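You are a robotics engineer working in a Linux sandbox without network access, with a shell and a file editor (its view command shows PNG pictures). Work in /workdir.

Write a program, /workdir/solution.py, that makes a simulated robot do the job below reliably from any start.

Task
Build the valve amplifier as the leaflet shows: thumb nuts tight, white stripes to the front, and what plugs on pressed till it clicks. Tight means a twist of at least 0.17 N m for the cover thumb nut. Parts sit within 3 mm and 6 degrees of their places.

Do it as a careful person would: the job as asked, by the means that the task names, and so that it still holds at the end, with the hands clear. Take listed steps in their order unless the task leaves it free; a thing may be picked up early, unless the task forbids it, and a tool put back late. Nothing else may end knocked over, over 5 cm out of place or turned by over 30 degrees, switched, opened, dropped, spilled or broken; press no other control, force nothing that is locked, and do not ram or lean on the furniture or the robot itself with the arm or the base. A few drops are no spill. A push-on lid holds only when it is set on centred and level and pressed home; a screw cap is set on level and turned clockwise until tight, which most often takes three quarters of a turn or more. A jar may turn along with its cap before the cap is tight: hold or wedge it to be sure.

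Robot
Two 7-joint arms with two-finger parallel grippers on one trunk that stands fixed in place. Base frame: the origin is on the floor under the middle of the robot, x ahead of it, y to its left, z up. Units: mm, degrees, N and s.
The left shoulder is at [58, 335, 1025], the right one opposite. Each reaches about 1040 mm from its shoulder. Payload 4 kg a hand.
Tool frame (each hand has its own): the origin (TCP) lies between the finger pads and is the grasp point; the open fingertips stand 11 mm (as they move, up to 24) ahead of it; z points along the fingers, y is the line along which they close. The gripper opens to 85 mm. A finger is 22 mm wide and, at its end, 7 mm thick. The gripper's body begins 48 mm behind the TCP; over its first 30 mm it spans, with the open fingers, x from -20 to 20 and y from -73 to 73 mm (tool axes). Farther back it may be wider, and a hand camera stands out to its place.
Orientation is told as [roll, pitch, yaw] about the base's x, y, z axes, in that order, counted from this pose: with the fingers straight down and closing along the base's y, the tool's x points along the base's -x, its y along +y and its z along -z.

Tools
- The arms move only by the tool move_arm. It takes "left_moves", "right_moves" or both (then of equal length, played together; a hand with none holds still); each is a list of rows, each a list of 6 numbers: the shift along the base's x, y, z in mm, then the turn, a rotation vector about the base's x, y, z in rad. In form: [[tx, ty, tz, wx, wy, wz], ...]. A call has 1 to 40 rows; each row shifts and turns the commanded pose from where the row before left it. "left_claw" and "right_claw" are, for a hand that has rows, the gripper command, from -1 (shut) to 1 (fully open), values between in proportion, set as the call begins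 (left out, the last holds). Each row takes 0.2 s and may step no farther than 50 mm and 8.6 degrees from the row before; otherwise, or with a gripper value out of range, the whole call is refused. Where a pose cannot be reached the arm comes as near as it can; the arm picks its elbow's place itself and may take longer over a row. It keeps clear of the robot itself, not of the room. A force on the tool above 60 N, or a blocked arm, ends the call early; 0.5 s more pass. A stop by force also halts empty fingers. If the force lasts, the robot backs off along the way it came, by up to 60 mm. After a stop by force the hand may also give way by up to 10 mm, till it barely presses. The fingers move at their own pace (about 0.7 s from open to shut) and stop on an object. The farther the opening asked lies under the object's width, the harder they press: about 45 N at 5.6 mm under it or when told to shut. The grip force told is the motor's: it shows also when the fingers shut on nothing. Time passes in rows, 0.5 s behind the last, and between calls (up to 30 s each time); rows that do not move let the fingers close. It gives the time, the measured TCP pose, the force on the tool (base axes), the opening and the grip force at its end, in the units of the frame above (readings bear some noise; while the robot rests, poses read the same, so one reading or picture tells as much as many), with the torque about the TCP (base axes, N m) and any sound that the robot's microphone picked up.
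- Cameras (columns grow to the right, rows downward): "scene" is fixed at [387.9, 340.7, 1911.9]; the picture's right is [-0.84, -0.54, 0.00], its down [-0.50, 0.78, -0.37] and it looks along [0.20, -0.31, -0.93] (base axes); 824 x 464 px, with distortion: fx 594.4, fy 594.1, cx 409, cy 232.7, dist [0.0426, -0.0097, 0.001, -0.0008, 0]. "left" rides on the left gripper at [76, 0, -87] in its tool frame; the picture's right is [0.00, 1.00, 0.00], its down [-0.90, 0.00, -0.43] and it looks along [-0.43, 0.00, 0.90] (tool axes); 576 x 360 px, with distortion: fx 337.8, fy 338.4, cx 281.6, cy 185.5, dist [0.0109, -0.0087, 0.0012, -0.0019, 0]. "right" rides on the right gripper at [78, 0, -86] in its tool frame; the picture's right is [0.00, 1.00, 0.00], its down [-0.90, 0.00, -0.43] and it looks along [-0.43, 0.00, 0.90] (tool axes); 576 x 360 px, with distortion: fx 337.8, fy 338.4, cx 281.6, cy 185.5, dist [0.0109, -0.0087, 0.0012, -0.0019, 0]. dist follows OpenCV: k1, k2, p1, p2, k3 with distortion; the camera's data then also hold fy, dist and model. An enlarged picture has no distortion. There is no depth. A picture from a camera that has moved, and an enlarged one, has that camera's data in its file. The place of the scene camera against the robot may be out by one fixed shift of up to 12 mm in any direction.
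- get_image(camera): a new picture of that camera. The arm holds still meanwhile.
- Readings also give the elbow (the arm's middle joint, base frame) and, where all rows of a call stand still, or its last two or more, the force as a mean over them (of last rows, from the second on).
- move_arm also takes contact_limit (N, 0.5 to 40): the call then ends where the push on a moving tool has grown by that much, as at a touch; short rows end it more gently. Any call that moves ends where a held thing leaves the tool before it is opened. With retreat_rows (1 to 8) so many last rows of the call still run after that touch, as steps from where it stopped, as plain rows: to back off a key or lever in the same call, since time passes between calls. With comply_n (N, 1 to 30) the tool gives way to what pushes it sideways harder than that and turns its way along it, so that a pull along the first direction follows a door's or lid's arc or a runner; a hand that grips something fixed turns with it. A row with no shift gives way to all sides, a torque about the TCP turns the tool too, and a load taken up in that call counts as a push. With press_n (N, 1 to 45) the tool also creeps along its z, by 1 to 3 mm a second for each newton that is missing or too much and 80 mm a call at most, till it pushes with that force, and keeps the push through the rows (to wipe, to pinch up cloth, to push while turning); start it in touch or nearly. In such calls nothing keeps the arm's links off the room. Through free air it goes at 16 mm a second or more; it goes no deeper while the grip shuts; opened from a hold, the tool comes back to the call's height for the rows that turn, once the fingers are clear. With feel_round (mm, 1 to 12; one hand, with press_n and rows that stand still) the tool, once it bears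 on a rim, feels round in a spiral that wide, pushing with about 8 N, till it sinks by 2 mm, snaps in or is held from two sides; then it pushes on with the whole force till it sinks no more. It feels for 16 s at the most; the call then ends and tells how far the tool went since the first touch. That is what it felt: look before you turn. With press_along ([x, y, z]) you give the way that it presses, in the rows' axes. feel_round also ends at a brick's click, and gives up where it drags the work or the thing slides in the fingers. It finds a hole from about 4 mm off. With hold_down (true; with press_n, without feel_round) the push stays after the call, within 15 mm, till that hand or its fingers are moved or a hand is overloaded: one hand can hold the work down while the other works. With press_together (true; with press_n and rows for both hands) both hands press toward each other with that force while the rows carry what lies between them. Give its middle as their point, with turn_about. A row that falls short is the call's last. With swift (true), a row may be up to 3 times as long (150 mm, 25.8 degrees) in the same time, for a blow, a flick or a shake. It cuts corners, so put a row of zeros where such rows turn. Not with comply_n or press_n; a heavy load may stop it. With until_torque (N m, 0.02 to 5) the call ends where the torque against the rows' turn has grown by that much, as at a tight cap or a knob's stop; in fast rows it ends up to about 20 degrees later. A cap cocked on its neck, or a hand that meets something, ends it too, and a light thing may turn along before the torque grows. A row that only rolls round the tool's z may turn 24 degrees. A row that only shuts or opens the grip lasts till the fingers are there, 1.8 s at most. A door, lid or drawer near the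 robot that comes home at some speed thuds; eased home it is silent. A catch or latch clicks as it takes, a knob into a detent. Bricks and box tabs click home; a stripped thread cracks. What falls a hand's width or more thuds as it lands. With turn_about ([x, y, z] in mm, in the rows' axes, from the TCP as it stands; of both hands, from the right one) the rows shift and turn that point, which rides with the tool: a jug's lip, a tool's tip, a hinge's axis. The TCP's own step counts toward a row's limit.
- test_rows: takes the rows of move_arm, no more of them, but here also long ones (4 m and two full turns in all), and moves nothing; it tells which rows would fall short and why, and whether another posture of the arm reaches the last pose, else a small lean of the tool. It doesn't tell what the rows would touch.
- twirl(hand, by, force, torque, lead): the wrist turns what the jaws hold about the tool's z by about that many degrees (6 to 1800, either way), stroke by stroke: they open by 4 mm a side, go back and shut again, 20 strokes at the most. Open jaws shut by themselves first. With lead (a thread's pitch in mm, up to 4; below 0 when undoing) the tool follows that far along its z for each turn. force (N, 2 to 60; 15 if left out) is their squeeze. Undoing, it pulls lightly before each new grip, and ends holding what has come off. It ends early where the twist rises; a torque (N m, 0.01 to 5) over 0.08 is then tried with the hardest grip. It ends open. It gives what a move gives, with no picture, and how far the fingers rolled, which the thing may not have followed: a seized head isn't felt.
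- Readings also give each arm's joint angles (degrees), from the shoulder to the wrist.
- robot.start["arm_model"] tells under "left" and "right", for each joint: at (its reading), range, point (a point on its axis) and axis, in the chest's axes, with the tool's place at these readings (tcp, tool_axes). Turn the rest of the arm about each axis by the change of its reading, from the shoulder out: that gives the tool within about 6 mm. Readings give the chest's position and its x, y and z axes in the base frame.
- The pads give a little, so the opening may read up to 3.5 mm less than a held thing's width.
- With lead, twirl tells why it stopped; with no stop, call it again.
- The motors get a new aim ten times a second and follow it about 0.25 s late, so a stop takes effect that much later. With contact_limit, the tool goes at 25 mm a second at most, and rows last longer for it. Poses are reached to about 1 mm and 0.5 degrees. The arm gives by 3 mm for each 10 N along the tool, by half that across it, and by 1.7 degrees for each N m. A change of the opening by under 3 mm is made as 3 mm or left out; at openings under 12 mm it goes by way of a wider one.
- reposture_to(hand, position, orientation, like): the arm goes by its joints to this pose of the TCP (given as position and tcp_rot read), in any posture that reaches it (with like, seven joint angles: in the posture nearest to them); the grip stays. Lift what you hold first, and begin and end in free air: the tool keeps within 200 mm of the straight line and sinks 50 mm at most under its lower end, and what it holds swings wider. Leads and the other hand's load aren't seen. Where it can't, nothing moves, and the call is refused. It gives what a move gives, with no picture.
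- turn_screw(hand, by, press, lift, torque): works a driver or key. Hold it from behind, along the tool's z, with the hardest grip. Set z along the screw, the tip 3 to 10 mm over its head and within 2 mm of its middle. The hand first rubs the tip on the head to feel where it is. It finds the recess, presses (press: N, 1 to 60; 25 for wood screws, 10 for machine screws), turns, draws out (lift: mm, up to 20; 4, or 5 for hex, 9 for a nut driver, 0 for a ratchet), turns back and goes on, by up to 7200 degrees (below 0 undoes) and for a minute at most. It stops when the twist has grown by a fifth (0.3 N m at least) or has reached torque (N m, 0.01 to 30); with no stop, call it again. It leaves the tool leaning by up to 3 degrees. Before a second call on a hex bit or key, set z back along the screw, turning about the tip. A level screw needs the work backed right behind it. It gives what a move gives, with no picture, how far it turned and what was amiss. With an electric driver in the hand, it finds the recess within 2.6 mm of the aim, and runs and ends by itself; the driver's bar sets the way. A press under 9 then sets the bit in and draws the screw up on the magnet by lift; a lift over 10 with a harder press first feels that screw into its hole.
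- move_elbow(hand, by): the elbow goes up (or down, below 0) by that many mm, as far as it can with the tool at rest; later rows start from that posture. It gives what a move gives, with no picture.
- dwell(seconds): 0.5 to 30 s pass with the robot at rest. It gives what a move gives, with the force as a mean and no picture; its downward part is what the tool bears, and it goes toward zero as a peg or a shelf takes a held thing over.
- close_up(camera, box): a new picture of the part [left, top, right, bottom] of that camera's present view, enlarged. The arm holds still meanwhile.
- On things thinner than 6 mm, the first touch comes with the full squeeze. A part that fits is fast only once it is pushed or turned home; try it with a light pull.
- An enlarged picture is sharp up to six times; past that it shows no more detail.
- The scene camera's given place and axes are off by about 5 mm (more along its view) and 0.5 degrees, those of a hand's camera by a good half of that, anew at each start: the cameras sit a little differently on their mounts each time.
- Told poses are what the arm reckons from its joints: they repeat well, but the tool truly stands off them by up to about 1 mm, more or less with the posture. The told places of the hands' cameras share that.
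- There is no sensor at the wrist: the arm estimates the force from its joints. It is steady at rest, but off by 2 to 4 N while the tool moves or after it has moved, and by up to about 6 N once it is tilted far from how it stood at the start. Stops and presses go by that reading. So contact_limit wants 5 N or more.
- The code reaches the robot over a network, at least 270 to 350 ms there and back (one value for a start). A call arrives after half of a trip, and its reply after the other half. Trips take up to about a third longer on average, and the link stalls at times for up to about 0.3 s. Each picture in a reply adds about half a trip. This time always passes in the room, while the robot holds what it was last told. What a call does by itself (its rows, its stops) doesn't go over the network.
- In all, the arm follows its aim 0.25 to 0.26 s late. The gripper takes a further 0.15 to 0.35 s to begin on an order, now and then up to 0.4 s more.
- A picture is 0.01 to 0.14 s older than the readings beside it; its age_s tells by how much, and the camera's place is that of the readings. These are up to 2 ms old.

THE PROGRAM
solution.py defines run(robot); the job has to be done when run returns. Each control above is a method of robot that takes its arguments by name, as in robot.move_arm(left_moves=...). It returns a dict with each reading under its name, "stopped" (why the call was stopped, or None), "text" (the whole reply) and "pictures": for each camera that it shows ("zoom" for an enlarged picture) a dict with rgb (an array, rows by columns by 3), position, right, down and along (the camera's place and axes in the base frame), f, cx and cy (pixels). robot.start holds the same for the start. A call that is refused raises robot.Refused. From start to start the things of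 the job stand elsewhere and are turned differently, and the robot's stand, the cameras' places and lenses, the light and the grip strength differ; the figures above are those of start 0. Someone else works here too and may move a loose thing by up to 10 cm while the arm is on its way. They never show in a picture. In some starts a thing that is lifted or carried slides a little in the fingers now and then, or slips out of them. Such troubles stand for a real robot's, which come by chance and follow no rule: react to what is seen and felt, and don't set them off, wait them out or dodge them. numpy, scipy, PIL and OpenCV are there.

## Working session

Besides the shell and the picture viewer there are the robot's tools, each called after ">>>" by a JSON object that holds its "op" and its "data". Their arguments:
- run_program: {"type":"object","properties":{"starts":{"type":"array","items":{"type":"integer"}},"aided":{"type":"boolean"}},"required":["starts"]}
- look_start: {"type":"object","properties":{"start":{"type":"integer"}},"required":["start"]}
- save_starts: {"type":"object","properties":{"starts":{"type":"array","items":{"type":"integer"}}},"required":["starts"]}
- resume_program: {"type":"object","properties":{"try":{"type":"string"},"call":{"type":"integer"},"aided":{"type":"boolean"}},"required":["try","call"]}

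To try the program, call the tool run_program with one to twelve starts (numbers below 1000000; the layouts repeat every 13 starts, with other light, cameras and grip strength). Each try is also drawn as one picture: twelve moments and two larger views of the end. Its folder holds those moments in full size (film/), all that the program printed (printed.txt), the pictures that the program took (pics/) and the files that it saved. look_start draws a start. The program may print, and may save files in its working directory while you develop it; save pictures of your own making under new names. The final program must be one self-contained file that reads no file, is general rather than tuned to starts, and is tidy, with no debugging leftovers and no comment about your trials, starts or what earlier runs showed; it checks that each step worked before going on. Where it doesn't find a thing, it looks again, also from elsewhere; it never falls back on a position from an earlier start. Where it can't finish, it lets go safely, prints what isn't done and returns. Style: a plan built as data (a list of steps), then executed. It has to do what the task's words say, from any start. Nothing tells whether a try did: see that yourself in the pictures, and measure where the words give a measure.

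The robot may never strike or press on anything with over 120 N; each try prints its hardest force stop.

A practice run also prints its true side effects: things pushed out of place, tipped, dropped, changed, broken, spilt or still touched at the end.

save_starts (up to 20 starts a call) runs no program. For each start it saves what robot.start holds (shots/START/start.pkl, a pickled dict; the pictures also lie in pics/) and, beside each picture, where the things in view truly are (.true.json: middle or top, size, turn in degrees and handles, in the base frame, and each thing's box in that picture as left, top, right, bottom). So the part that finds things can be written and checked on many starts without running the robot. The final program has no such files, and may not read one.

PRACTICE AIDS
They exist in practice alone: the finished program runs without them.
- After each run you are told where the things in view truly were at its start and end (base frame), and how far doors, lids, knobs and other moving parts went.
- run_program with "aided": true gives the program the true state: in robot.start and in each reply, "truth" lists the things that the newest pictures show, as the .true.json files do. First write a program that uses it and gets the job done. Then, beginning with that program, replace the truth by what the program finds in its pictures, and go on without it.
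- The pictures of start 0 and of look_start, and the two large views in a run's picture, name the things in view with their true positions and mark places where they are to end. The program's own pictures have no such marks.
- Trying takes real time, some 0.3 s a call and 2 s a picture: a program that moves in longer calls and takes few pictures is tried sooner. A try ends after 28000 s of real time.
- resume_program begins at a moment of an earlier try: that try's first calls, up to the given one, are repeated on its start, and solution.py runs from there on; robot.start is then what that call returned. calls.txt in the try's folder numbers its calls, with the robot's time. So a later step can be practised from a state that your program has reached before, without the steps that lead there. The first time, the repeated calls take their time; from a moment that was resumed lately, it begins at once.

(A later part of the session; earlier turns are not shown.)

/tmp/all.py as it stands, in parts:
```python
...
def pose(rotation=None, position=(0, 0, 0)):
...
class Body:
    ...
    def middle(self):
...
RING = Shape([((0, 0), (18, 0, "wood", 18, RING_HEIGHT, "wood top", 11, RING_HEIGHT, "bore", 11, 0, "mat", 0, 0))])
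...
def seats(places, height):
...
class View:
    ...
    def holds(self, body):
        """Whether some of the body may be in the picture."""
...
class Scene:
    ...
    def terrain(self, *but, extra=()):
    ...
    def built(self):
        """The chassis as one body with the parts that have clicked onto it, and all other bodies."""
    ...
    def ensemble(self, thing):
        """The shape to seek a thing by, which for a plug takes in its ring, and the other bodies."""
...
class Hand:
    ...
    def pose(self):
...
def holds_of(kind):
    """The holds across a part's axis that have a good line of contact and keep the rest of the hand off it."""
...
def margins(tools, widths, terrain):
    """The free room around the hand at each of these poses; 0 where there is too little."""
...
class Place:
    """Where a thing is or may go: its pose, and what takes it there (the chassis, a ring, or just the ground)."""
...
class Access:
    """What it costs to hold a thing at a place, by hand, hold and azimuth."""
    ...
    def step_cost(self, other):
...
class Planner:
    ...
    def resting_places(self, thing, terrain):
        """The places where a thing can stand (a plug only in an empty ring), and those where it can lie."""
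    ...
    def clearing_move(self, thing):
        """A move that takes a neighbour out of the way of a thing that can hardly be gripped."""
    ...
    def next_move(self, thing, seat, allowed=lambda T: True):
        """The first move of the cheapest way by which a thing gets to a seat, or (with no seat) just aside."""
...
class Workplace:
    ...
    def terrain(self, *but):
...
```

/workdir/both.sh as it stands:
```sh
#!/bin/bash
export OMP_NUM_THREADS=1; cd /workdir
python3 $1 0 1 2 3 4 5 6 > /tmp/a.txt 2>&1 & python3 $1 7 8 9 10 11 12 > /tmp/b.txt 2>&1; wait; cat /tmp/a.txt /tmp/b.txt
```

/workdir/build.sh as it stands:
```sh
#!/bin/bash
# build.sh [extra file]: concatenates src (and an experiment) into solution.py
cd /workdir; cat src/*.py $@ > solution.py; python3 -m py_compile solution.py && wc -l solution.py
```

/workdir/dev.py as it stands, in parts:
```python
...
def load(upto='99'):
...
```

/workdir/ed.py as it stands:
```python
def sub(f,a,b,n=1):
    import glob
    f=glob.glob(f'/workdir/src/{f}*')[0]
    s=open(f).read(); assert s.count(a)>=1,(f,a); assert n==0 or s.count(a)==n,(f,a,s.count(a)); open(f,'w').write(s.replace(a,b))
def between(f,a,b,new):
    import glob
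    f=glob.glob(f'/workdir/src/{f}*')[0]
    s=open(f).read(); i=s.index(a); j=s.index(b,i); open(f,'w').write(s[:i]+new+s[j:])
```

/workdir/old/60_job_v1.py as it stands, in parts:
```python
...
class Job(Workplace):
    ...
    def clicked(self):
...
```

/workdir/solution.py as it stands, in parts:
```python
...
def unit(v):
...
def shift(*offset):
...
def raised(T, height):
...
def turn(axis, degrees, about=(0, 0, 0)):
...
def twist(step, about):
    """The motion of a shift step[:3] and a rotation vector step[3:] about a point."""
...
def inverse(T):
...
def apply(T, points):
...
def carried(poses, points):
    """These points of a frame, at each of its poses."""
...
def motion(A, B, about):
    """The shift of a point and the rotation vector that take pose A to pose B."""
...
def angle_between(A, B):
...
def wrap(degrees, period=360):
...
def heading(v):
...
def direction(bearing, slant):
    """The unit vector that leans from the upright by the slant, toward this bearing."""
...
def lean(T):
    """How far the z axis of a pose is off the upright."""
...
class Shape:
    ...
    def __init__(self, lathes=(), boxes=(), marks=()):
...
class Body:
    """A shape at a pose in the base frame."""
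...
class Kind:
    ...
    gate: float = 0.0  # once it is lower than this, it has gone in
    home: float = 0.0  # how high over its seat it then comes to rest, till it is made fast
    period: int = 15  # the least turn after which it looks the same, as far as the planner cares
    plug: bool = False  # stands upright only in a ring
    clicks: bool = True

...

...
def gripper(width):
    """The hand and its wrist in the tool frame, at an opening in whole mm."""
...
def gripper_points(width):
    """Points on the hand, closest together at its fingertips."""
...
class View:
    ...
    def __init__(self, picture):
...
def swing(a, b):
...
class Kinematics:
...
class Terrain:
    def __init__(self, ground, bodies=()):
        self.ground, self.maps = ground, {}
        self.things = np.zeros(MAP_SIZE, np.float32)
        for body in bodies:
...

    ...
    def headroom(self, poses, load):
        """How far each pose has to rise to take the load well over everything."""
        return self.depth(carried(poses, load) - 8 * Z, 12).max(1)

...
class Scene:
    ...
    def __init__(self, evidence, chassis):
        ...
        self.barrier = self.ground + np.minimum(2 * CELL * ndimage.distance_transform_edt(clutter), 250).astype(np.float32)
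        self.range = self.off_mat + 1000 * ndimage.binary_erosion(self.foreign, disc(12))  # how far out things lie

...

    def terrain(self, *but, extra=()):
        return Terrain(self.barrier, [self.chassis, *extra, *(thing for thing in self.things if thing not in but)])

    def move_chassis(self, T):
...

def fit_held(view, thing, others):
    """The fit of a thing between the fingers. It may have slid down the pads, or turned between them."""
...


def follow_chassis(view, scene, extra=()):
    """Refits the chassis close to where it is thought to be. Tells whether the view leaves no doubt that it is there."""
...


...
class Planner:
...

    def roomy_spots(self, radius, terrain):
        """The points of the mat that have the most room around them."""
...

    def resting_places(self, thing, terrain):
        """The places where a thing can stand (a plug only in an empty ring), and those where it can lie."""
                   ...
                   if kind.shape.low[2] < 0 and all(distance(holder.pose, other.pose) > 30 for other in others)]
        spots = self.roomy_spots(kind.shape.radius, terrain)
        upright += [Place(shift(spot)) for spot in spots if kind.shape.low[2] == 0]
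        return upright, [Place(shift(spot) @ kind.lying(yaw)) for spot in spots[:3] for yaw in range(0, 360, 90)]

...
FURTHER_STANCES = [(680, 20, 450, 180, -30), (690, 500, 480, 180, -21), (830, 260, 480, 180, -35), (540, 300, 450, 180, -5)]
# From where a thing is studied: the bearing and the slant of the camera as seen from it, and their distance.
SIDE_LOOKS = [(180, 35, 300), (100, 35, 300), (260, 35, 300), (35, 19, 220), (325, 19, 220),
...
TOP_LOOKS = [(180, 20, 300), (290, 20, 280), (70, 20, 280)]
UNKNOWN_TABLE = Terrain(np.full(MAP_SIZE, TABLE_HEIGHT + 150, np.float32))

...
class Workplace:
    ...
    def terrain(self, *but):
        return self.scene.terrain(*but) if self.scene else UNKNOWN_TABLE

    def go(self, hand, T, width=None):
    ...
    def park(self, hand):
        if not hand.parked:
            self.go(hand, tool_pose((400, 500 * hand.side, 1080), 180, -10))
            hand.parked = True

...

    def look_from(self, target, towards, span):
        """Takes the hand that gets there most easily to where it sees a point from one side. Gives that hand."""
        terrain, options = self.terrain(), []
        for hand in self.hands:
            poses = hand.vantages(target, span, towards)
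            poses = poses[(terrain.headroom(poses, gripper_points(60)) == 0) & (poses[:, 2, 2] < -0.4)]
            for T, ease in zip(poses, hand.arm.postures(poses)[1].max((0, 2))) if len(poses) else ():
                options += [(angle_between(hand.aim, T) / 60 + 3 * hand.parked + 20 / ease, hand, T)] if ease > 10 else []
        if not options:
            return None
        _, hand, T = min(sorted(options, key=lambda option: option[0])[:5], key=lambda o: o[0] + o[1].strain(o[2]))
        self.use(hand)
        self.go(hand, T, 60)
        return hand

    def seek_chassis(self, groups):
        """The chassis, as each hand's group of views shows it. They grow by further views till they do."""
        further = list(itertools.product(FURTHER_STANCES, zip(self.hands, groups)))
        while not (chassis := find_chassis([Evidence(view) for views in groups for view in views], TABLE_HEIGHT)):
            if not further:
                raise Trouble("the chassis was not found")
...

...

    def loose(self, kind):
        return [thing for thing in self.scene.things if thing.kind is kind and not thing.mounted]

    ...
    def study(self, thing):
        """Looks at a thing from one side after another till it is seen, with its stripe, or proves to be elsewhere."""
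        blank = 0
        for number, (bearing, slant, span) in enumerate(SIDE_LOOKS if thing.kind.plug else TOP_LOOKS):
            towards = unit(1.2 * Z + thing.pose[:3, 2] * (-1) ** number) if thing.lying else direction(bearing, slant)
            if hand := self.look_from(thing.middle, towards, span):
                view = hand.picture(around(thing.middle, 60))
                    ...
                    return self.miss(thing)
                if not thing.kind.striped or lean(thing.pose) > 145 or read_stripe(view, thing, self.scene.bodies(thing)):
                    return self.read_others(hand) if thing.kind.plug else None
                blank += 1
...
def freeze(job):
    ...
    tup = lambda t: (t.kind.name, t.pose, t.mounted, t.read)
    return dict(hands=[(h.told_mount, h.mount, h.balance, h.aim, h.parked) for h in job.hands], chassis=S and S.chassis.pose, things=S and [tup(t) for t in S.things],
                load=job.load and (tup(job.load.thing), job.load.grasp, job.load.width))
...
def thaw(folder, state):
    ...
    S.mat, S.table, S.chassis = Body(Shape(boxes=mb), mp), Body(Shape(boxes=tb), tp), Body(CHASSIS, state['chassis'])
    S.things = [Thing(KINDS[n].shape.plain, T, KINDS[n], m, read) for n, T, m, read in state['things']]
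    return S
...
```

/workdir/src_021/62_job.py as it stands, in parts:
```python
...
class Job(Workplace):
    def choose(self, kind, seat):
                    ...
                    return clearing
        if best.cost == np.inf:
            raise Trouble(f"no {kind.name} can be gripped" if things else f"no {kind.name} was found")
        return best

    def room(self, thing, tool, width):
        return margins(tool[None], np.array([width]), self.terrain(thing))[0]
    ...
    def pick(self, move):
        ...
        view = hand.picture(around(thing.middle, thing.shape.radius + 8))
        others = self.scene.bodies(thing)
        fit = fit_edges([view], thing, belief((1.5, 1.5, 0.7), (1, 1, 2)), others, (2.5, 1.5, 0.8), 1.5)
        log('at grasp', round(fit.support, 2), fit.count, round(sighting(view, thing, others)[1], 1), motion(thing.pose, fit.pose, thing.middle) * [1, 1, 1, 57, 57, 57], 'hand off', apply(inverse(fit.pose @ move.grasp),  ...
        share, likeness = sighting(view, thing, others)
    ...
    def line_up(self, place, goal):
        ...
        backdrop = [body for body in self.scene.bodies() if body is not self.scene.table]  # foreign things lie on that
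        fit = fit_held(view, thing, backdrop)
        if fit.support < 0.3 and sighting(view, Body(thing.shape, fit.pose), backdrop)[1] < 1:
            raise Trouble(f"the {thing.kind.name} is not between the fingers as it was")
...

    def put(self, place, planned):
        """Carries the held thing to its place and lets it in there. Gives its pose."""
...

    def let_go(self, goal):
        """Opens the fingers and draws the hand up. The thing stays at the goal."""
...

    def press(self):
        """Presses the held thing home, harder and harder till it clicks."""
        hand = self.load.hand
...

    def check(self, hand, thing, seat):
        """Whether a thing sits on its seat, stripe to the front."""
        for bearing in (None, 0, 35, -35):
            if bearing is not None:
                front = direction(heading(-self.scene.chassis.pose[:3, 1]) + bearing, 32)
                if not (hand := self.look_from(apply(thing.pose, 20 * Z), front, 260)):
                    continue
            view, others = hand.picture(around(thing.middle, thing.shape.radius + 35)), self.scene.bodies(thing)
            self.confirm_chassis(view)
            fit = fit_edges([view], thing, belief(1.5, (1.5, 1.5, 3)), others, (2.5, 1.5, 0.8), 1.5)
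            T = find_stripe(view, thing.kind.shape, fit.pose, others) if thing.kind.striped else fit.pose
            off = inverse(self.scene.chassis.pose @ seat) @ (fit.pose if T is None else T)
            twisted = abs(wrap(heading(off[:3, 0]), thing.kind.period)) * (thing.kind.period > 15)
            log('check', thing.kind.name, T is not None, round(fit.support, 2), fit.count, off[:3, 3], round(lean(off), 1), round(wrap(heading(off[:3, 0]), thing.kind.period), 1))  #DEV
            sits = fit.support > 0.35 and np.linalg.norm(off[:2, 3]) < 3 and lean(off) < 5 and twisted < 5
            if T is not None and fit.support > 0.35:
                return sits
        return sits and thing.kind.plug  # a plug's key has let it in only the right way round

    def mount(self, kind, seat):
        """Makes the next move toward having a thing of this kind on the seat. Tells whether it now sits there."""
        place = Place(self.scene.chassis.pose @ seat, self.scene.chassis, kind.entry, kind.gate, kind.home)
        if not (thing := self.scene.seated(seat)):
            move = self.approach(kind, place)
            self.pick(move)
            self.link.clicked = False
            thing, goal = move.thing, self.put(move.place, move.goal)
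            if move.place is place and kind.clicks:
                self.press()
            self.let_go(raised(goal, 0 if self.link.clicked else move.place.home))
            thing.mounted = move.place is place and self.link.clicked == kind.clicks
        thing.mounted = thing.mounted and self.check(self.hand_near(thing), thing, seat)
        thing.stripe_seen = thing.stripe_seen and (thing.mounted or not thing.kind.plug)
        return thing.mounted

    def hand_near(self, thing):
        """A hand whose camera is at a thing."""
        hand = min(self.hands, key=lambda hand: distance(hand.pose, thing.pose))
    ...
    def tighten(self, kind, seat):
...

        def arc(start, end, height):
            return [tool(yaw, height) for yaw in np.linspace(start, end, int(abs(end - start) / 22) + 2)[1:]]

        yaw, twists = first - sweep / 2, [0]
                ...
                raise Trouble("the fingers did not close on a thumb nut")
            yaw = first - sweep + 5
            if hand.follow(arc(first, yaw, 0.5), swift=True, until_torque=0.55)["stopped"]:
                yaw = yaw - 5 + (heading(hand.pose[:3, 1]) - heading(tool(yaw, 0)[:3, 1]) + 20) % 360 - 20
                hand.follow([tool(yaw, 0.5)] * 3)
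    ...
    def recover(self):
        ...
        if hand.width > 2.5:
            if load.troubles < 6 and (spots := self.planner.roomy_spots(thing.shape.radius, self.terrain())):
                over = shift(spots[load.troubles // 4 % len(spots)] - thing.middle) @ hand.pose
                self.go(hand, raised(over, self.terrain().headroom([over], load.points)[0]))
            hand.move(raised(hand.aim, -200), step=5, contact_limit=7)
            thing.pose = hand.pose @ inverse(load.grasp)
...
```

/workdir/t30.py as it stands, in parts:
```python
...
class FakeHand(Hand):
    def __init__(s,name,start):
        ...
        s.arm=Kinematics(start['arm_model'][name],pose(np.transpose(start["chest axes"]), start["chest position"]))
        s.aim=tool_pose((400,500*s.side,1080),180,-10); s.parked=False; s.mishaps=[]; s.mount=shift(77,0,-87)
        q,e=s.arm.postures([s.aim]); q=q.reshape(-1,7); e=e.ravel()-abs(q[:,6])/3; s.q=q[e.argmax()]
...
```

View /workdir/view/t65.png

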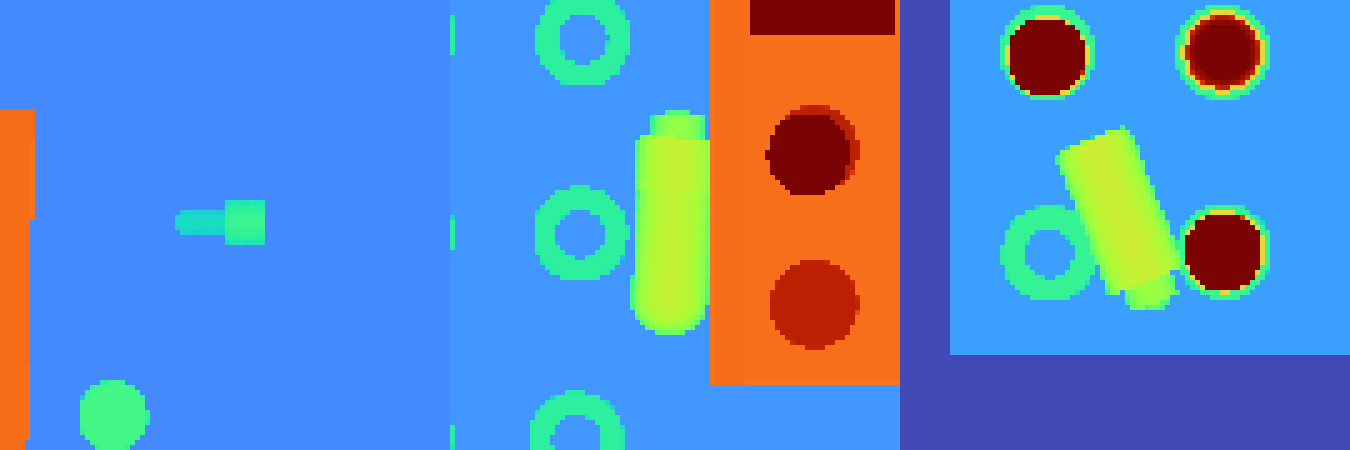

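```bash
cd /workdir && cat > t66.py <<'EOF'
from vv import *
import t30,time
st=pickle.load(open('shots/1/start.pkl','rb')); H=[t30.FakeHand(n,st) for n in ('left','right')]
v,S,held,d=get('runs/021_start148',49)
P=Planner(S,H)
thing=[t for t in S.things if t.kind.name=='capacitor' and not t.mounted][0]
near = sorted((o for o in S.things if o.kind.seats and not o.mounted and o is not thing), key=lambda o: np.linalg.norm(o.middle - thing.middle))[:5]
print([(o.kind.name,o.middle.round()) for o in near])
print([(o.pose[:2,3].round()) for o in S.things if o.shape is RING])
def diff(absent):
    A=Access(H,thing.kind,holds_of(thing.kind),Place(thing.pose),S.terrain(thing,*absent)); return round(A.least.min(),1),A.margins.max()
for r in range(6): print(r,diff(near[:r]), diff([o for o in near if o is not near[r%5]]))
t=time.time(); m=P.clearing_move(thing); print(m.cost,time.time()-t)
for o in near[:3]:
    m=P.next_move(o,None); print(o.kind.name,m.cost,m.goal[:3,3] if m.thing else None)
EOF
OMP_NUM_THREADS=1 python3 t66.py 2>&1 | cut -c1-300
```

```text
[('power valve', array([576., 264., 811.])), ('power valve', array([654., 334., 811.])), ('driver valve', array([656., 264., 800.])), ('driver valve', array([574., 194., 800.])), ('power valve', array([655., 194., 810.]))]
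[array([735., 193.]), array([736., 333.]), array([655., 194.]), array([656., 334.]), array([736., 264.]), array([656., 264.]), array([576., 263.]), array([574., 194.]), array([576., 333.])]
0 (np.float64(6.3), np.float64(3.0)) (np.float64(6.1), np.float64(3.0))
1 (np.float64(6.3), np.float64(3.0)) (np.float64(6.1), np.float64(3.0))
2 (np.float64(6.3), np.float64(3.0)) (np.float64(6.3), np.float64(3.0))
3 (np.float64(6.1), np.float64(3.0)) (np.float64(6.1), np.float64(3.0))
4 (np.float64(6.1), np.float64(3.0)) (np.float64(6.1), np.float64(3.0))
5 (np.float64(6.1), np.float64(3.0)) (np.float64(6.1), np.float64(3.0))
inf 0.34816980361938477
power valve 0.1305749476847038 [575.54 333.25 777.45]
power valve 0.1387001894821909 [575.54 333.25 777.45]
driver valve 0.3601615897545105 [575.54 333.25 777.45]
```

```bash
cd /workdir && cat >> t66.py <<'EOF'
kind=thing.kind; terrain=S.terrain(thing); holds=holds_of(kind)
up,ly=P.resting_places(thing,terrain); print([p.pose[:3,3].round() for p in up],[p.pose[:3,3].round() for p in ly[::4]])
acc=lambda p,s=61:Access(H,kind,holds,p,terrain,s)
src=acc(Place(thing.pose)); seat=Place(S.chassis.pose@kind.seats[1],S.chassis,kind.entry,kind.gate,kind.home); end=acc(seat,41)
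tilt=np.array([round(np.degrees(np.arctan2(-T[0,2],-T[2,2]))) for T in holds.poses])
print('src',sorted(set(tilt[np.isfinite(src.least.min(0))].tolist())), np.isfinite(src.least).sum(1))
U=[acc(p) for p in up]; Ls=[acc(p) for p in ly]
for u in U: print('up',sorted(set(tilt[np.isfinite(u.least.min(0))].tolist())),src.step_cost(u),u.step_cost(end),min([l.step_cost(u) for l in Ls],default=None))
print([round(src.step_cost(l),1) for l in Ls])
m=P.next_move(thing,seat); print(m.cost)
EOF
OMP_NUM_THREADS=1 python3 t66.py 2>&1 | tail -n +13 | cut -c1-300
```

```text
[array([735., 193., 778.]), array([576., 333., 777.])] [array([ 602., -258.,  778.]), array([ 712., -258.,  778.]), array([794., 226., 778.])]
src [-105, -90, 90, 105] [8 0]
up [-52, -45, -38, -30, -20, -10, 0, 10, 20, 30, 38, 45, 52, 60] inf 12.879014997435785 17.82814542185767
up [-60, -52, -45, -38, -30, -20, -10, 0, 10, 20, 30, 38, 45, 52, 60] inf 12.871826409893535 17.81109191842543
[np.float64(inf), np.float64(inf), np.float64(inf), np.float64(inf), np.float64(inf), np.float64(inf), np.float64(inf), np.float64(inf), np.float64(22.1), np.float64(inf), np.float64(inf), np.float64(19.5)]
inf
```

```bash
cd /workdir && grep -nE "plan power|PRINT|searched|thud|at grasp|review True" runs/021_start147/log.txt | awk -F: '$1>560 && $1<1050' | cut -c1-170 | head -50
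```

```text
583:[402 v75 848s] PRINT done: put on rectifier 1
585:[402 v75 848s] plan power valve [735.5 264.7 809.1] 0 left 0.8 margin 9.0 w 28 tilts 10 10 to [687.5 101.  823.1] 0 True
590:[404 v76 854s] review True power valve 0 [735.5 264.7 809.1] [-0.4  2.7 -0. ] 0.55 37 2.7 3.2
594:[407 v77 859s] at grasp 0.57 49 3.1 [-0.8  0.2  0.1  0.5 -0.8 -0. ] hand off [ 0.8 -1.   0.9]
621:[424 v79 884s] plan power valve [688.  101.3 857.9] 0 left 0.3 margin 9.0 w 28 tilts 10 10 to [688.  101.3 822.9] 0 True
623:[426 v80 888s] review True power valve 2 [688.  101.3 857.9] [3.2 4.3 0.1] 0.24 18 -1.0 -1.0
624:[426 v80 888s] searched [('power valve', array([661., 158., 777.]), 88)]
625:[426 v80 888s] plan power valve [574.7 265.6 809.1] 0 left 0.9 margin 9.0 w 28 tilts 10 10 to [688.  101.3 822.9] 0 True
630:[428 v81 893s] review True power valve 0 [574.7 265.6 809.1] [0.4 2.2 0. ] 0.5 33 2.8 3.3
634:[431 v82 898s] at grasp 0.62 53 3.2 [ 0.1 -0.2  0.   0.6  0.2 -0. ] hand off [-0.2  0.2 -0.1]
658:[445 v84 922s] plan power valve [687.9 101.5 858. ] 0 left 0.3 margin 9.0 w 28 tilts 10 10 to [687.9 101.5 823. ] 0 True
661:[447 v85 926s] review True power valve 0 [687.9 101.5 858. ] [ 4.   1.7 -0.7] 0.23 17 -0.9 -1.0
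662:[447 v85 926s] searched []
670:[449 v86 929s] searched []
678:[451 v87 932s] searched []
691:[454 v88 940s] searched [('power valve', array([607., 192., 777.]), 90)]
692:[454 v88 940s] plan power valve [656.2 330.5 809.1] 0 left 1.5 margin 9.0 w 28 tilts 10 10 to [687.9 101.5 823. ] 0 True
697:[457 v89 950s] review True power valve 0 [656.2 330.5 809.1] [-1.2  4.3  0.1] 0.61 40 3.0 2.3
699:[457 v89 950s] searched []
711:[459 v90 953s] searched []
723:[461 v91 956s] searched [('power valve', array([655., 335., 809.]), 0)]
724:[461 v91 956s] plan power valve [654.6 195.1 809.1] 0 left 0.6 margin 9.0 w 28 tilts 10 10 to [687.9 101.5 823. ] 0 True
728:[465 v92 973s] review True power valve 0 [654.6 195.1 809.1] [0.1 0.7 0.1] 0.7 46 2.8 2.8
732:[467 v93 975s] review True power valve 0 [654.7 195.8 809.2] [-0.6  0.3 -0.1] 0.71 49 2.8 2.7
736:[469 v94 979s] review True power valve 0 [654.1 196.1 809.1] [ 1.3 -0.2  0.1] 0.62 40 3.0 2.9
740:[471 v95 982s] review True power valve 0 [655.4 196.  809.1] [-0.4 -0.1 -0. ] 0.77 29 2.0 2.0
745:[473 v96 984s] review True power valve 0 [655.  195.9 809.1] [-0.3  0.5  0. ] 0.61 37 2.9 2.8
751:[475 v97 988s] review True power valve 0 [654.7 196.5 809.1] [-1.1 -0.7 -0.1] 0.5 32 3.4 3.2
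754:[477 v98 992s] review True power valve 0 [653.5 195.8 809. ] [-0.1 -0.7  0.1] 0.58 36 2.6 2.7
762:[479 v100 992s] plan power valve [653.4 195.1 809.1] 0 left 0.9 margin 9.0 w 28 tilts 10 10 to [687.9 101.5 823. ] 0 True
765:[481 v101 998s] review True power valve 0 [653.4 195.1 809.1] [ 1.7  0.6 -0. ] 0.79 36 1.9 1.9
771:[484 v102 1003s] at grasp 0.61 58 2.1 [ 0.3  0.5  0.1 -0.3 -0.5  0. ] hand off [ 0.7 -0.1 -1.1]
803:[502 v106 1029s] plan power valve [687.3 101.5 855.6] 0 left 0.6 margin 9.0 w 28 tilts 10 10 to [687.3 101.5 823.1] 0 True
805:[504 v107 1033s] review True power valve 2 [687.3 101.5 855.6] [-0.6 -0.5  1.6] 0.7 56 3.6 3.4
809:[506 v109 1033s] plan power valve [686.7 101.  857.3] 2 left 0.7 margin 9.0 w 28 tilts 9 10 to [687.3 101.5 823.1] 0 True
812:[508 v110 1039s] review True power valve 3 [686.7 101.  857.3] [-0.7  1.3  0.9] 0.74 48 3.4 3.6
815:[511 v111 1044s] at grasp 0.61 47 2.7 [-0.3  0.3  0.3  0.1 -0.2 -0. ] hand off [0.1 0.  0.2]
869:[537 v117 1083s] PRINT done: put on power valve 1
871:[537 v117 1083s] plan power valve [653.5 333.1 809.1] 0 left 0.7 margin 9.0 w 28 tilts 10 10 to [687.5  40.6 823.1] 0 True
873:[539 v118 1094s] review True power valve 0 [653.5 333.1 809.1] [0.7 1.5 0.1] 0.53 41 3.3 3.0
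875:[539 v118 1094s] plan power valve [654.3 334.5 809.2] 0 left 1.0 margin 9.0 w 28 tilts 10 10 to [687.5  40.6 823.1] 0 True
880:[541 v119 1099s] review True power valve 0 [654.3 334.5 809.2] [ 0.1  0.2 -0.2] 0.71 53 3.2 3.2
883:[544 v120 1104s] at grasp 0.83 103 3.0 [ 0.4 -0.1  0.2  0.2  0.9 -0. ] hand off [ 1.  -0.8  0.3]
908:[559 v123 1125s] PRINT done: put on power valve 2
912:[561 v124 1144s] review True driver valve 0 [574.6 193.2 799.2] [-0.1  1.1  0. ] 0.61 36 3.0 3.2
915:[564 v125 1148s] at grasp 0.86 65 2.9 [0.4 0.1 0.3 1.1 0.7 0. ] hand off [0.9 0.5 0.2]
932:[574 v127 1163s] plan power valve [607.2 191.9 776.9] 90 left 37.8 margin 3.0 w 28 tilts 15 21 to [ 586.  -227.5  776.6] 90 False
935:[576 v128 1174s] review True power valve 91 [607.2 191.9 776.9] [ 5.3  4.4 -0. ] 0.18 17 0.4 0.6
937:[576 v128 1174s] searched [('power valve', array([630., 199., 777.]), 91)]
938:[576 v128 1174s] plan power valve [630.4 199.2 776.9] 91 left 32.0 margin 3.0 w 28 tilts 34 60 to [731.7 194.  776.6] 0 False
```

```bash
cd /workdir && cp -r src src_pre22 && cat > e1.py <<'EOF'
from ed import *
# --- terrain clearance
sub('52','''    def __init__(self, ground, bodies=()):
        self.ground, self.maps = ground, {}
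''','''    def __init__(self, ground, bodies=(), clearance=8):
        self.ground, self.clearance, self.maps = ground, clearance, {}
''')
sub('52','carried(poses, load) - 8 * Z, 12','carried(poses, load) - self.clearance * Z, 12')
sub('53','''    def terrain(self, *but, extra=()):
        return Terrain(self.barrier, [self.chassis, *extra, *(thing for thing in self.things if thing not in but)])
''','''    def terrain(self, *but, extra=(), clearance=8):
        things = [thing for thing in self.things if thing not in but]
        return Terrain(self.barrier, [self.chassis, *extra, *things], clearance)
''')
sub('53','''        self.range = self.off_mat''','''        self.vacant = (self.off_mat < 0) | (wood & (self.off_mat < 190) & (self.leeway > 30))
        self.range = self.off_mat''')
sub('60','''        return self.scene.terrain(*but) if self.scene else UNKNOWN_TABLE
''','''        """What stands on the table. A load is kept well over it, since it may slide down in the fingers."""
        return self.scene.terrain(*but, clearance=38 if self.load else 8) if self.scene else UNKNOWN_TABLE
''')
sub('60','''        if not hand.parked:
            self.go(hand, tool_pose((400, 500 * hand.side, 1080), 180, -10))
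''','''        """Takes a hand out of the other's way, to where its camera watches that work from the side."""
        if not hand.parked:
            self.go(hand, tool_pose((390, 420 * hand.side, 1170), -50 * hand.side, 45))
''')
# --- looks
between('60','# From where a thing is studied','UNKNOWN_TABLE','''# From where a thing is studied: the bearing and the slant of the camera as seen from it.
SIDE_LOOKS = [(bearing, 35) for bearing in (180, 100, 260, 0, 50, 310, 140, 220, 75, 285, 25, 335)]
TOP_LOOKS = [(180, 20), (290, 20), (70, 20)]
''')
between('60','    def look_from(','    def seek_chassis','''    def look_from(self, target, towards, span):
        """Takes the hand that gets there most easily to where it sees a point from one side, if need be from
        higher up and nearer. Gives that hand."""
        terrain, options = self.terrain(), []
        for lift, share in ((0, 1), (0.3, 0.85), (0.65, 0.75), (1, 0.7)):
            for hand in self.hands:
                poses = hand.vantages(target, share * span, unit(towards + lift * Z))
                poses = poses[(terrain.headroom(poses, gripper_points(60)) == 0) & (poses[:, 2, 2] < -0.4)]
                eases = hand.arm.postures(poses)[1].max((0, 2)) if len(poses) else ()
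                options += [(angle_between(hand.aim, T) / 60 + 3 * hand.parked + 20 / ease, hand, T)
                            for T, ease in zip(poses, eases) if ease > 10]
            if options:
                options.sort(key=lambda option: option[0])
                _, hand, T = min(options[:5], key=lambda option: option[0] + option[1].strain(option[2]))
                self.use(hand)
                self.go(hand, T, 60)
                return hand
        return None

''')
between('60','        blank = 0\n','            if hand := self.look_from(thing.middle, towards, span):','''        blank, along = 0, heading(thing.pose[:3, 2])
        looks = SIDE_LOOKS if thing.kind.plug else TOP_LOOKS
        for bearing, slant in [(along, 40), (along + 180, 40), *TOP_LOOKS] if thing.lying else looks:
''')
sub('60','self.look_from(thing.middle, towards, span):','self.look_from(thing.middle, direction(bearing, slant), 300):')
sub('60','''                if not thing.kind.striped or lean(thing.pose) > 145 or read_stripe(view, thing, self.scene.bodies(thing)):
''','''                wanted = thing.kind.striped and (thing.upright or thing.lying and not thing.kind.plug)
                if not wanted or read_stripe(view, thing, self.scene.bodies(thing)):
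''')
sub('60','''    def loose(self, kind):''','''    def witness(self, place):
        """A view of the load over its place as the idle hand sees it, if it does, set right by what takes it there."""
        busy, thing = self.load.hand, self.load.thing
        idle = next(hand for hand in self.hands if hand is not busy)
        if not (place.holder and idle.parked and idle.sees(thing.middle, 1000)):
            return []
        view = idle.picture(np.vstack([around(thing.middle, thing.shape.radius), around(place.pose[:3, 3], 45)]))
        view.hands.append(Body(gripper(round(busy.width + 2)), busy.aim))
        holder, others = self.scene.built() if place.holder is self.scene.chassis else (place.holder, self.scene.bodies(place.holder))
        T = slide_to_edges([view], holder, lattice((6, 6, 0), 1.5, view.pose[:3, :3]), [*others, thing])
        fit = fit_edges([view], Body(holder.shape, T), belief((3, 3, 0.1), 0.01, view.pose[:3, :3]), [*others, thing], (2, 1, 0.7))
        log('witness', round(fit.support, 2), fit.count, fit.pose[:3, 3] - holder.pose[:3, 3])  #DEV
        view.pose = holder.pose @ inverse(fit.pose) @ view.pose
        return [view] if fit.support > 0.4 and fit.count > 12 else []

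    def loose(self, kind):''')
# --- spots
between('57','    def roomy_spots(','    def resting_places','''    def roomy_spots(self, thing, terrain):
        """The points of the mat, or of the table beside it, that have the most room and are handy for a thing."""
        scene, spots = self.scene, []
        bare = (terrain.things == 0) & scene.vacant & (MAP_PLACES[..., 0] > scene.mat.middle[0] - 200)
        room = np.minimum(CELL * ndimage.distance_transform_edt(bare | (np.abs(scene.off_mat) < 25) & (terrain.things == 0)), 75)
        way = np.linalg.norm((MAP_PLACES - [580, thing.middle[1]]) * [0.12, 0.04], axis=2)
        merit = (room > thing.shape.radius + 6) * (np.abs(scene.off_mat) > thing.shape.radius)
        merit = merit * (100 + room - way - 15 * (scene.off_mat > 0))
        while merit.max() > 0 and len(spots) < 6:
            spots.append(np.r_[MAP_PLACES.reshape(-1, 2)[merit.argmax()], scene.ground.flat[merit.argmax()]])
            merit[np.linalg.norm(MAP_PLACES - spots[-1][:2], axis=2) < 110] = 0
        return spots

''')
sub('57','self.roomy_spots(kind.shape.radius, terrain)','self.roomy_spots(thing, terrain)')
sub('57','for spot in spots[:3] for yaw','for spot in spots[:4] for yaw')
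sub('57','''    home: float = 0.0

    def __post''','''    home: float = 0.0
    clicks: bool = False

    def __post''')
# --- job
sub('62','''        if best.cost == np.inf:
            raise Trouble(f"no {kind.name} can be gripped" if things else f"no {kind.name} was found")
''','''        if best.cost == np.inf:
            for thing in things:
                self.miss(thing)
            raise Trouble(f"no {kind.name} can be gripped" if things else f"no {kind.name} was found")
''')
sub('62','''        others = self.scene.bodies(thing)
        fit = fit_edges([view], thing, belief((1.5, 1.5, 0.7), (1, 1, 2)), others, (2.5, 1.5, 0.8), 1.5)
        log('at grasp', round(fit.support, 2), fit.count, round(sighting(view, thing, others)[1], 1)''','''        shape, others = self.scene.ensemble(thing)
        fit = fit_edges([view], Body(shape, thing.pose), belief((1.5, 1.5, 0.7), (1, 1, 2)), others, (2.5, 1.5, 0.8), 1.5)
        others = self.scene.bodies(thing)
        log('at grasp', round(fit.support, 2), fit.count, round(sighting(view, thing, others)[1], 1)''')
sub('62','''        fit = fit_held(view, thing, backdrop)
''','''        fit = fit_held([view, *self.witness(place)], thing, backdrop)
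''')
between('62','    def put(self','    def let_go','''    def feel(self, place, goal):
        """Feels round for the place, on whose rim the held thing stands. Gives the goal where it sank, or None."""
        hand = self.load.hand
        hand.push(9, feel_round=4)
        log('felt', round(self.height(goal), 1), (hand.pose - goal @ self.load.grasp)[:2, 3])  #DEV
        found = shift(*(hand.pose - goal @ self.load.grasp)[:2, 3], 0) @ goal
        return found if self.height(goal) < place.entry - 3 and self.lower(place, found) else None

    def press(self):
        """Presses the held thing home, harder and harder, and tells whether it clicked."""
        hand = self.load.hand
        for force in (28, 37, 45):
            if not self.link.clicked:
                hand.push(force)
        if not self.link.clicked:
            hand.move(raised(hand.aim, -6), step=2)
        return self.link.clicked

    def put(self, place, planned):
        """Carries the held thing to its place, lets it in, and presses it home if it is to click. Gives its pose."""
        load, hand = self.load, self.load.hand
        tool = place.now(planned) @ load.grasp
        self.go(hand, raised(tool, max(place.entry + 15, self.terrain().headroom([tool], load.points)[0])))
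        for _ in range(3):
            for look in range(3 if place.holder else 1):
                if self.line_up(place, planned) < 0.9 and look:
                    break
            self.link.clicked = False
            reached = goal = place.now(planned)
            if not self.lower(place, goal):
                reached = self.feel(place, goal) if abs(self.height(goal) - place.entry) < 4 else None
            if reached is not None and (not place.clicks or self.press()):
                return reached
            hand.ease_off()
            if not hand.rise(max(place.entry + 8 - self.height(goal), 12)):
                return goal  # only its place can hold it down
        raise Trouble(f"the {load.thing.kind.name} did not go into its place")

''')
s=open('src/62_job.py').read()
i=s.index('    def press(self):\n        """Presses the held thing home, harder and harder till'); j=s.index('    def check(')
open('src/62_job.py','w').write(s[:i]+s[j:])
between('62','    def check(','    def hand_near','''    def check(self, hand, thing, seat):
        """Whether a thing sits on its seat, stripe to the front. It takes two looks to find that it doesn't."""
        faults = 0
        for bearing in (None, 0, 35, -35):
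            if bearing is not None:
                front = direction(heading(-self.scene.chassis.pose[:3, 1]) + bearing, 32)
                if not (hand := self.look_from(apply(thing.pose, 20 * Z), front, 260)):
                    continue
            view, others = hand.picture(around(thing.middle, thing.shape.radius + 35)), self.scene.bodies(thing)
            self.confirm_chassis(view)
            fit = fit_edges([view], thing, belief(1.5, (1.5, 1.5, 3)), others, (2.5, 1.5, 0.8), 1.5)
            level = twist(np.r_[0, 0, 0, swing(fit.pose[:3, 2], Z)], apply(fit.pose, thing.shape.middle)) @ fit.pose
            T = find_stripe(view, thing.kind.shape, level, others) if thing.kind.striped else level
            off = inverse(self.scene.chassis.pose @ seat) @ (level if T is None else T)
            twisted = abs(wrap(heading(off[:3, 0]), thing.kind.period)) * (thing.kind.period > 15)
            log('check', thing.kind.name, T is not None, round(fit.support, 2), fit.count, off[:3, 3], round(lean(fit.pose), 1), round(wrap(heading(off[:3, 0]), thing.kind.period), 1))  #DEV
            sits = fit.support > 0.35 and np.linalg.norm(off[:2, 3]) < 3 and lean(fit.pose) < 5 and twisted < 4.5
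            if T is not None and fit.support > 0.35:
                faults += not sits
                if sits or faults > 1:
                    return sits
        return sits and thing.kind.plug and not faults  # a plug's key has let it in only the right way round

    def mount(self, kind, seat):
        """Makes the next move toward having a thing of this kind on the seat. Tells whether it now sits there."""
        place = Place(self.scene.chassis.pose @ seat, self.scene.chassis, kind.entry, kind.gate, kind.home, kind.clicks)
        if not (thing := self.scene.seated(seat)):
            move = self.approach(kind, place)
            self.pick(move)
            thing, goal = move.thing, self.put(move.place, move.goal)
            self.let_go(raised(goal, 0 if self.link.clicked else move.place.home))
            thing.mounted = move.place is place and self.link.clicked == kind.clicks
        thing.mounted = thing.mounted and self.check(self.hand_near(thing), thing, seat)
        thing.stripe_seen = thing.stripe_seen and (thing.mounted or not thing.kind.plug)
        return thing.mounted

''')
sub('62','''        def arc(start, end, height):
            return [tool(yaw, height) for yaw in np.linspace(start, end, int(abs(end - start) / 22) + 2)[1:]]
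''','''        def arc(start, end, height, pace=22):
            return [tool(yaw, height) for yaw in np.linspace(start, end, int(abs(end - start) / pace) + 2)[1:]]
''')
sub('62','''            yaw = first - sweep + 5
            if hand.follow(arc(first, yaw, 0.5), swift=True, until_torque=0.55)["stopped"]:
''','''            gently = twists[-1] > TIGHT  # a brisk stroke on a tight nut would slip off it and drag the chassis
            yaw = first - (min(sweep - 5, 45) if gently else sweep - 5)
            if hand.follow(arc(first, yaw, 0.5, 4 if gently else 22), swift=not gently, until_torque=0.55)["stopped"]:
''')
between('62','            if load.troubles < 6 and (spots','            hand.move(raised(hand.aim, -200)','''            spots = self.planner.roomy_spots(thing, self.terrain()) if load.troubles < 6 else []
            poses = [shift(spot + 60 * Z - thing.middle) @ hand.pose for spot in spots]
            if poses := [T for T in poses if hand.arm.postures([T])[1].max() > 12]:
                over = poses[load.troubles // 4 % len(poses)]
                self.go(hand, raised(over, self.terrain().headroom([over], load.points)[0]))
''')
between('54','def fit_held(','def follow_chassis','''def fit_held(views, thing, others):
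    """The fit of a thing between the fingers. It may have slid down the pads, or turned between them.

    The first view is the holding hand's own. That sees a long thing too much from its end to follow it far."""
    tool = views[0].hands[0].pose
    jaws, pads = tool[:3, 1], apply(tool, 12 * Z)
    up = unit(Z - jaws * jaws[2])
    axes = np.c_[np.cross(jaws, up), jaws, up]
    views = views[:1]  #DEV
    view = views[0]  #DEV
    still = fit_edges([view], thing, belief(0.7, (0.7, 1.2, 1.5), axes), others, (1.5, 1, 0.6), 1.5)
    motions = [shift(-slide * up) @ turn(jaws, angle, pads) for slide in range(13) for angle in range(-15, 16, 3)]
    T = slide_to_edges([view], thing, motions, others)
    slid = fit_edges([view], Body(thing.shape, T), belief((0.7, 0.7, 1.5), (0.7, 2, 1.5), axes), others, (1.5, 1, 0.6), 1.5)
    colours = [np.prod(sighting(view, Body(thing.shape, fit.pose), others)) for fit in (still, slid)]
    log('held', *[x for f, c in zip((still, slid), colours) for x in (round(f.support, 2), f.count, round(c, 2), motion(thing.pose, f.pose, thing.middle).reshape(2, 3) @ axes * [[1], [57.3]])])  #DEV
    better = slid.count > 1.1 * still.count + 3 and slid.support > still.support + 0.06 and colours[1] > colours[0] + 0.03
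    return slid if better else still


''')
sub('90',"    return dict(hands=[(h.told_mount","    return dict(widths=[h.width for h in job.hands], hands=[(h.told_mount")
sub('90',"    S.things = [Thing(","    S.__dict__.setdefault('vacant', (S.off_mat < 190) & ~S.foreign & (S.leeway > 30))\n    S.things = [Thing(")
EOF
python3 e1.py && ./build.sh && python3 -c "import ast;ast.parse(open('solution.py').read())" && cat t18.py | head -30; cat t46.py
```

```text
2589 solution.py
from t17 import *
def draw(V,things,idx=(0,1,2,4,5,7)):
    out=[]
    for v in [V[i] for i in idx]:
        im=np.clip(v.rgb,0,255).astype('u1').copy()
        for t in things:
            o=Outline(v,t,[x for x in things if x is not t],1.5)
            for p in o.at(t.pose)[1] if len(o.local)>1 else []: cv2.circle(im,tuple((p*16).astype(int)),6,(0,255,0),-1,cv2.LINE_AA,4)
            p=v.project(t.middle)
            if t.kind.name!='ring' and v.shows(p): cv2.putText(im,t.kind.name[:3],tuple((p+[-12,-16]).astype(int)),0,.4,(0,255,255),1,cv2.LINE_AA)
        out.append(im)
    return out
NAMES={'transformer cover':'cover','rectifier valve':'rectifier','filter capacitor':'capacitor','cover thumb nut':'thumb nut','pointer knob':'knob'}
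def check(found,tr):
    msg=[]
    for t in tr:
        n=NAMES.get(t['name'],t['name'])
        if n not in KINDS: continue
        c=[f for f in found if f.kind.name==n]
        d=[np.linalg.norm(f.middle-t['centre']) for f in c]
        if not c or min(d)>4 or abs(lean(c[np.argmin(d)].pose)-t['tilt'])>5: msg.append(f"MISS {n} {t['centre']} T{t['tilt']:.0f} d={min(d,default=0):.0f}"+(f" T{lean(c[np.argmin(d)].pose):.0f}" if c else ''))
    return msg
def aligned(L):
    VV,tr=views(L); groups=[[v for v in VV[n] if v.tag in 'AB'] for n in VV]; V=groups[0]+groups[1]
    for n,g in zip(VV,groups):
        k=colour_balance(g)
        for v in VV[n]: v.rgb=v.rgb*k
    ch=find_chassis([Evidence(v) for v in V],750)
    for n,w in zip(VV,G['camera_turns'](groups,ch)):
        for v in VV[n]: v.pose=v.pose@twist(np.r_[0,0,0,w],apply(inverse(v.pose),v.hands[0].pose[:3,3]))
from sv import *
for s in sys.argv[1:]:
    t0=time.time(); V,E,S=replay(s)
    print(s,'L',int(s)%13,round(time.time()-t0),check(S.things,truth(int(s)%13)),[(k.name,S.lacking(k)) for k in KINDS.values() if S.lacking(k)],flush=True)
    cv2.imwrite(f'/tmp/map{s}.png',np.dstack([S.foreign*255,(S.off_mat<0)*200,(S.range<220)*120]).astype('u1')[::-2,::-2])
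```

```bash
cd /workdir && cat > e2.py <<'EOF'
from ed import *
sub('53','''        self.vacant = (self.off_mat < 0) | (wood & (self.off_mat < 190) & (self.leeway > 30))
''','''        beside = (self.off_mat < 190) & (MAP_PLACES[..., 0] > self.mat.middle[0] + self.mat.shape.low[0] - self.mat.shape.middle[0])
        self.vacant = (self.off_mat < 25) | (beside & wood & (self.leeway > 30))  # where things may be set down
''')
between('57','        bare = (terrain.things == 0)','        way = ','''        room = np.minimum(CELL * ndimage.distance_transform_edt((terrain.things == 0) & scene.vacant), 75)
''')
EOF
python3 e2.py && ./build.sh && cat sv.py && ls data | head -50 | tr '\n' ' '; (OMP_NUM_THREADS=1 python3 t46.py 143 144 145 146 > /tmp/a.txt 2>&1 & OMP_NUM_THREADS=1 python3 t46.py 147 148 149 > /tmp/b.txt 2>&1; wait; cat /tmp/a.txt /tmp/b.txt | cut -c1-300)
```

```text
2589 solution.py
# replays the survey of a run from its dev pictures
import vv,sys,glob,time,os; from vv import *
NAMES={'transformer cover':'cover','rectifier valve':'rectifier','filter capacitor':'capacitor','cover thumb nut':'thumb nut','pointer knob':'knob'}
def truth(L):
    f=f'data/truth{L}.pkl'
    if not os.path.exists(f): pickle.dump(dev.truths(dev.survey(L)),open(f,'wb'))
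    return pickle.load(open(f,'rb'))
def survey_views(folder,rebalance=True):
    cp=pickle.load(open(sorted(glob.glob(folder+'/cp*.pkl'),key=lambda s:int(s.split('cp')[-1][:-4]))[0],'rb'))
    V=[]
    for k in (0,1):
        told,mount,bal=cp['hands'][k][:3]; vs=[]
        for n in range(1+4*k,5+4*k):
            v=get(folder,n)[0]; tool=v.told@inverse(told); v.pose=tool@mount; v.hands=[Body(v.hands[0].shape,tool)]; vs.append(v)
        if rebalance: bal=colour_balance(vs)
        for v in vs: v.rgb=v.rgb*bal; v.bal=bal
        V+=vs
    return V,Body(CHASSIS,cp['chassis'])
def check(found,tr):
    msg=[]
    for t in tr:
        n=NAMES.get(t['name'],t['name'])
        if n not in KINDS: continue
        c=[f for f in found if f.kind.name==n]; d=[np.linalg.norm(f.middle-t['centre']) for f in c]
        if not c or min(d)>6 or abs(lean(c[np.argmin(d)].pose)-t['tilt'])>15: msg.append(f"MISS {n} {np.round(t['centre']).astype(int)} T{t['tilt']:.0f} d={min(d,default=0):.0f}"+(f" T{lean(c[np.argmin(d)].pose):.0f}" if c else ''))
    return msg
def draw(V,things,name='sv'):
    out=[]
    for v in V:
        im=np.clip(v.rgb,0,255).astype('u1').copy()
        for t in things:
            if not v.holds(t): continue
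            o=Outline(v,t,[x for x in things if x is not t],1.5)
            for p in o.at(t.pose)[1] if len(o.local)>1 else []: cv2.circle(im,tuple((p*16).astype(int)),6,(0,255,0),-1,cv2.LINE_AA,4)
            p=v.project(t.middle)
            if t.kind.name!='ring' and v.shows(p): cv2.putText(im,t.kind.name[:3],tuple((p+[-12,-16]).astype(int)),0,.4,(0,255,255),1,cv2.LINE_AA)
        out.append(im)
    dev.save(name,out,3)
def cached(s):
    D,ch=pickle.load(open(f'data/set/{s}.pkl','rb')); V=[]
    for jpg,T,f,c,tool in D:
        v=View.__new__(View); v.rgb=cv2.imdecode(jpg,cv2.IMREAD_COLOR).astype('f4'); v.pose=T; v.f=f; v.centre=c; v.size=np.array(v.rgb.shape[1::-1]); v.softer={}; v.hands=[Body(gripper(42),tool)]; v.bal=np.ones(3); V.append(v)
    return V,Body(CHASSIS,ch)
def replay(folder):
    V,ch=survey_views(folder) if '/' in folder else cached(folder); E=[Evidence(v) for v in V]; S=Scene(E,ch); S.search(E); return V,E,S
if __name__=='__main__':
    for folder in sys.argv[1:]:
        t0=time.time(); V,E,S=replay(folder); s=int(folder.split('start')[-1])
        print(s,'L',s%13,round(time.time()-t0),V[0].bal.round(2).tolist(),V[4].bal.round(2).tolist(),check(S.things,truth(s%13)),[(k.name,S.lacking(k)) for k in KINDS.values() if S.lacking(k)],flush=True)
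    draw(V,S.things)
    m=np.dstack([S.foreign*255,(S.off_mat<0)*200,(S.range<220)*120]).astype('u1')[::-1,::-1]; cv2.imwrite('view/map.png',m)
col0.pkl col019.pkl col1.pkl col10.pkl col11.pkl col12.pkl col2.pkl col3.pkl col4.pkl col5.pkl col6.pkl col7.pkl col8.pkl col9.pkl colours.pkl corr.pkl found0.pkl found1.pkl found10.pkl found11.pkl found12.pkl found2.pkl found3.pkl found4.pkl found5.pkl found6.pkl found7.pkl found8.pkl found9.pkl held.pkl mounts.pkl mounts1.pkl scene0.pkl scene1.pkl scene10.pkl scene11.pkl scene12.pkl scene2.pkl scene3.pkl scene4.pkl scene5.pkl scene6.pkl scene7.pkl scene8.pkl scene9.pkl set truth0.pkl truth1.pkl truth10.pkl truth11.pkl 143 L 0 101 ['MISS fuse carrier [ 815 -387  770] T90 d=7 T89'] []
144 L 1 37 [] []
145 L 2 74 [] []
146 L 3 34 [] []
147 L 4 68 [] []
148 L 5 42 [] []
149 L 6 51 [] []
```

```bash
cd /workdir && rm data/scene*.pkl && sed -i 's/s.aim=tool_pose((400,500\*s.side,1080),180,-10)/s.aim=tool_pose((390,420*s.side,1170),-50*s.side,45)/' t30.py && timeout 570 ./both.sh t30.py 2>&1 | cut -c1-420; OMP_NUM_THREADS=1 python3 t66.py 2>&1 | tail -n 5 | cut -c1-250
```

```text
{'cover': 512, 'thumb nut': 313, 'fuse carrier': 613, 'capacitor': 636, 'rectifier': 674, 'power valve': 612, 'driver valve': 366, 'knob': 543} 7.251626253128052
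0 34 fus>[ 580. -343.]L:r30(15/0 m5)
1 34 fus>[ 592. -395.]L:r29(15/0 m5) kno>[ 696. -282.]:r36(43/52 m3)
2 39 fus:r23(60/30 m9) CLEAR cap>[736. 196.]:l30(28/60 m3)
3 27 fus:r19(38/52 m9) cap>[574. 385.]:r27(27/60 m9)
4 27 fus:r19(60/30 m9)
5 33 fus:r19(39/60 m9) cap>[608. 400.]L:l40(16/15 m3) cap>[574. 335.]:l25(45/45 m9)
6 75 fus:r18(30/60 m9) CLEAR cap>[735. 264.]:l31(32/60 m3) CLEAR cap>[654. 194.]:l34(35/52 m5) pow>[612. 389.]L:l34(14/15 m5) pow>[575. 265.]:l20(30/60 m9)
{'cover': 512, 'thumb nut': 313, 'fuse carrier': 613, 'capacitor': 636, 'rectifier': 674, 'power valve': 612, 'driver valve': 366, 'knob': 543} 7.239138603210449
7 41 cap>[576. 334.]:l40(32/60 m5) cap>[576. 334.]:l29(28/60 m9) kno>[ 586. -368.]:r22(30/60 m9)
8 39 fus>[ 587. -302.]L:r24(0/0 m9) fus:l19(60/30 m9) cap>[733. 244.]:l39(33/60 m2) kno>[ 582. -216.]:r32(58/30 m9) kno:r19(20/20 m9)
9 48 fus>[ 611. -258.]L:r44(15/0 m2) fus:r19(30/60 m9) CLEAR cap>[612. 398.]L:l44(14/15 m2) cap>[654. 196.]:l22(38/52 m9) cap>[654. 196.]:l32(38/52 m9)
10 42 fus>[ 586. -381.]L:r29(0/0 m5) cap>[575. 334.]:r30(33/60 m5) cap>[612. 143.]L:l35(15/0 m9) cap>[575. 334.]:r23(30/60 m5)
11 28 fus:r20(37/60 m9) cap>[576. 334.]:l31(54/38 m9) kno:r11(0/0 m3)
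12 43 fus>[ 612. -445.]L:r23(0/0 m9) cap>[735. 244.]:r39(53/38 m9) pow>[575. 315.]:l35(29/60 m5)
src [-105, -90, 90, 105] [8 0]
up [-52, -45, -38, -30, -20, -10, 0, 10, 20, 30, 38, 45, 52, 60] inf 12.879014997435785 17.82814542185767
up [-60, -52, -45, -38, -30, -20, -10, 0, 10, 20, 30, 38, 45, 52, 60] inf 12.871826409893535 17.81109191842543
[np.float64(17.5), np.float64(17.5), np.float64(17.5), np.float64(17.5), np.float64(inf), np.float64(inf), np.float64(inf), np.float64(inf), np.float64(17.5), np.float64(17.5), np.float64(18.0), np.float64(17.5), np.float64(inf), np.float64(inf), np.
39.8176358903564
```

```bash
cd /workdir && echo "dict(tries=7,limit=3000,only=['cover 1','capacitor','rectifier','power valve 1','power valve 4','driver valve 1','knob 1'])" > cfg.txt && ./build.sh
```

```text
2589 solution.py
```

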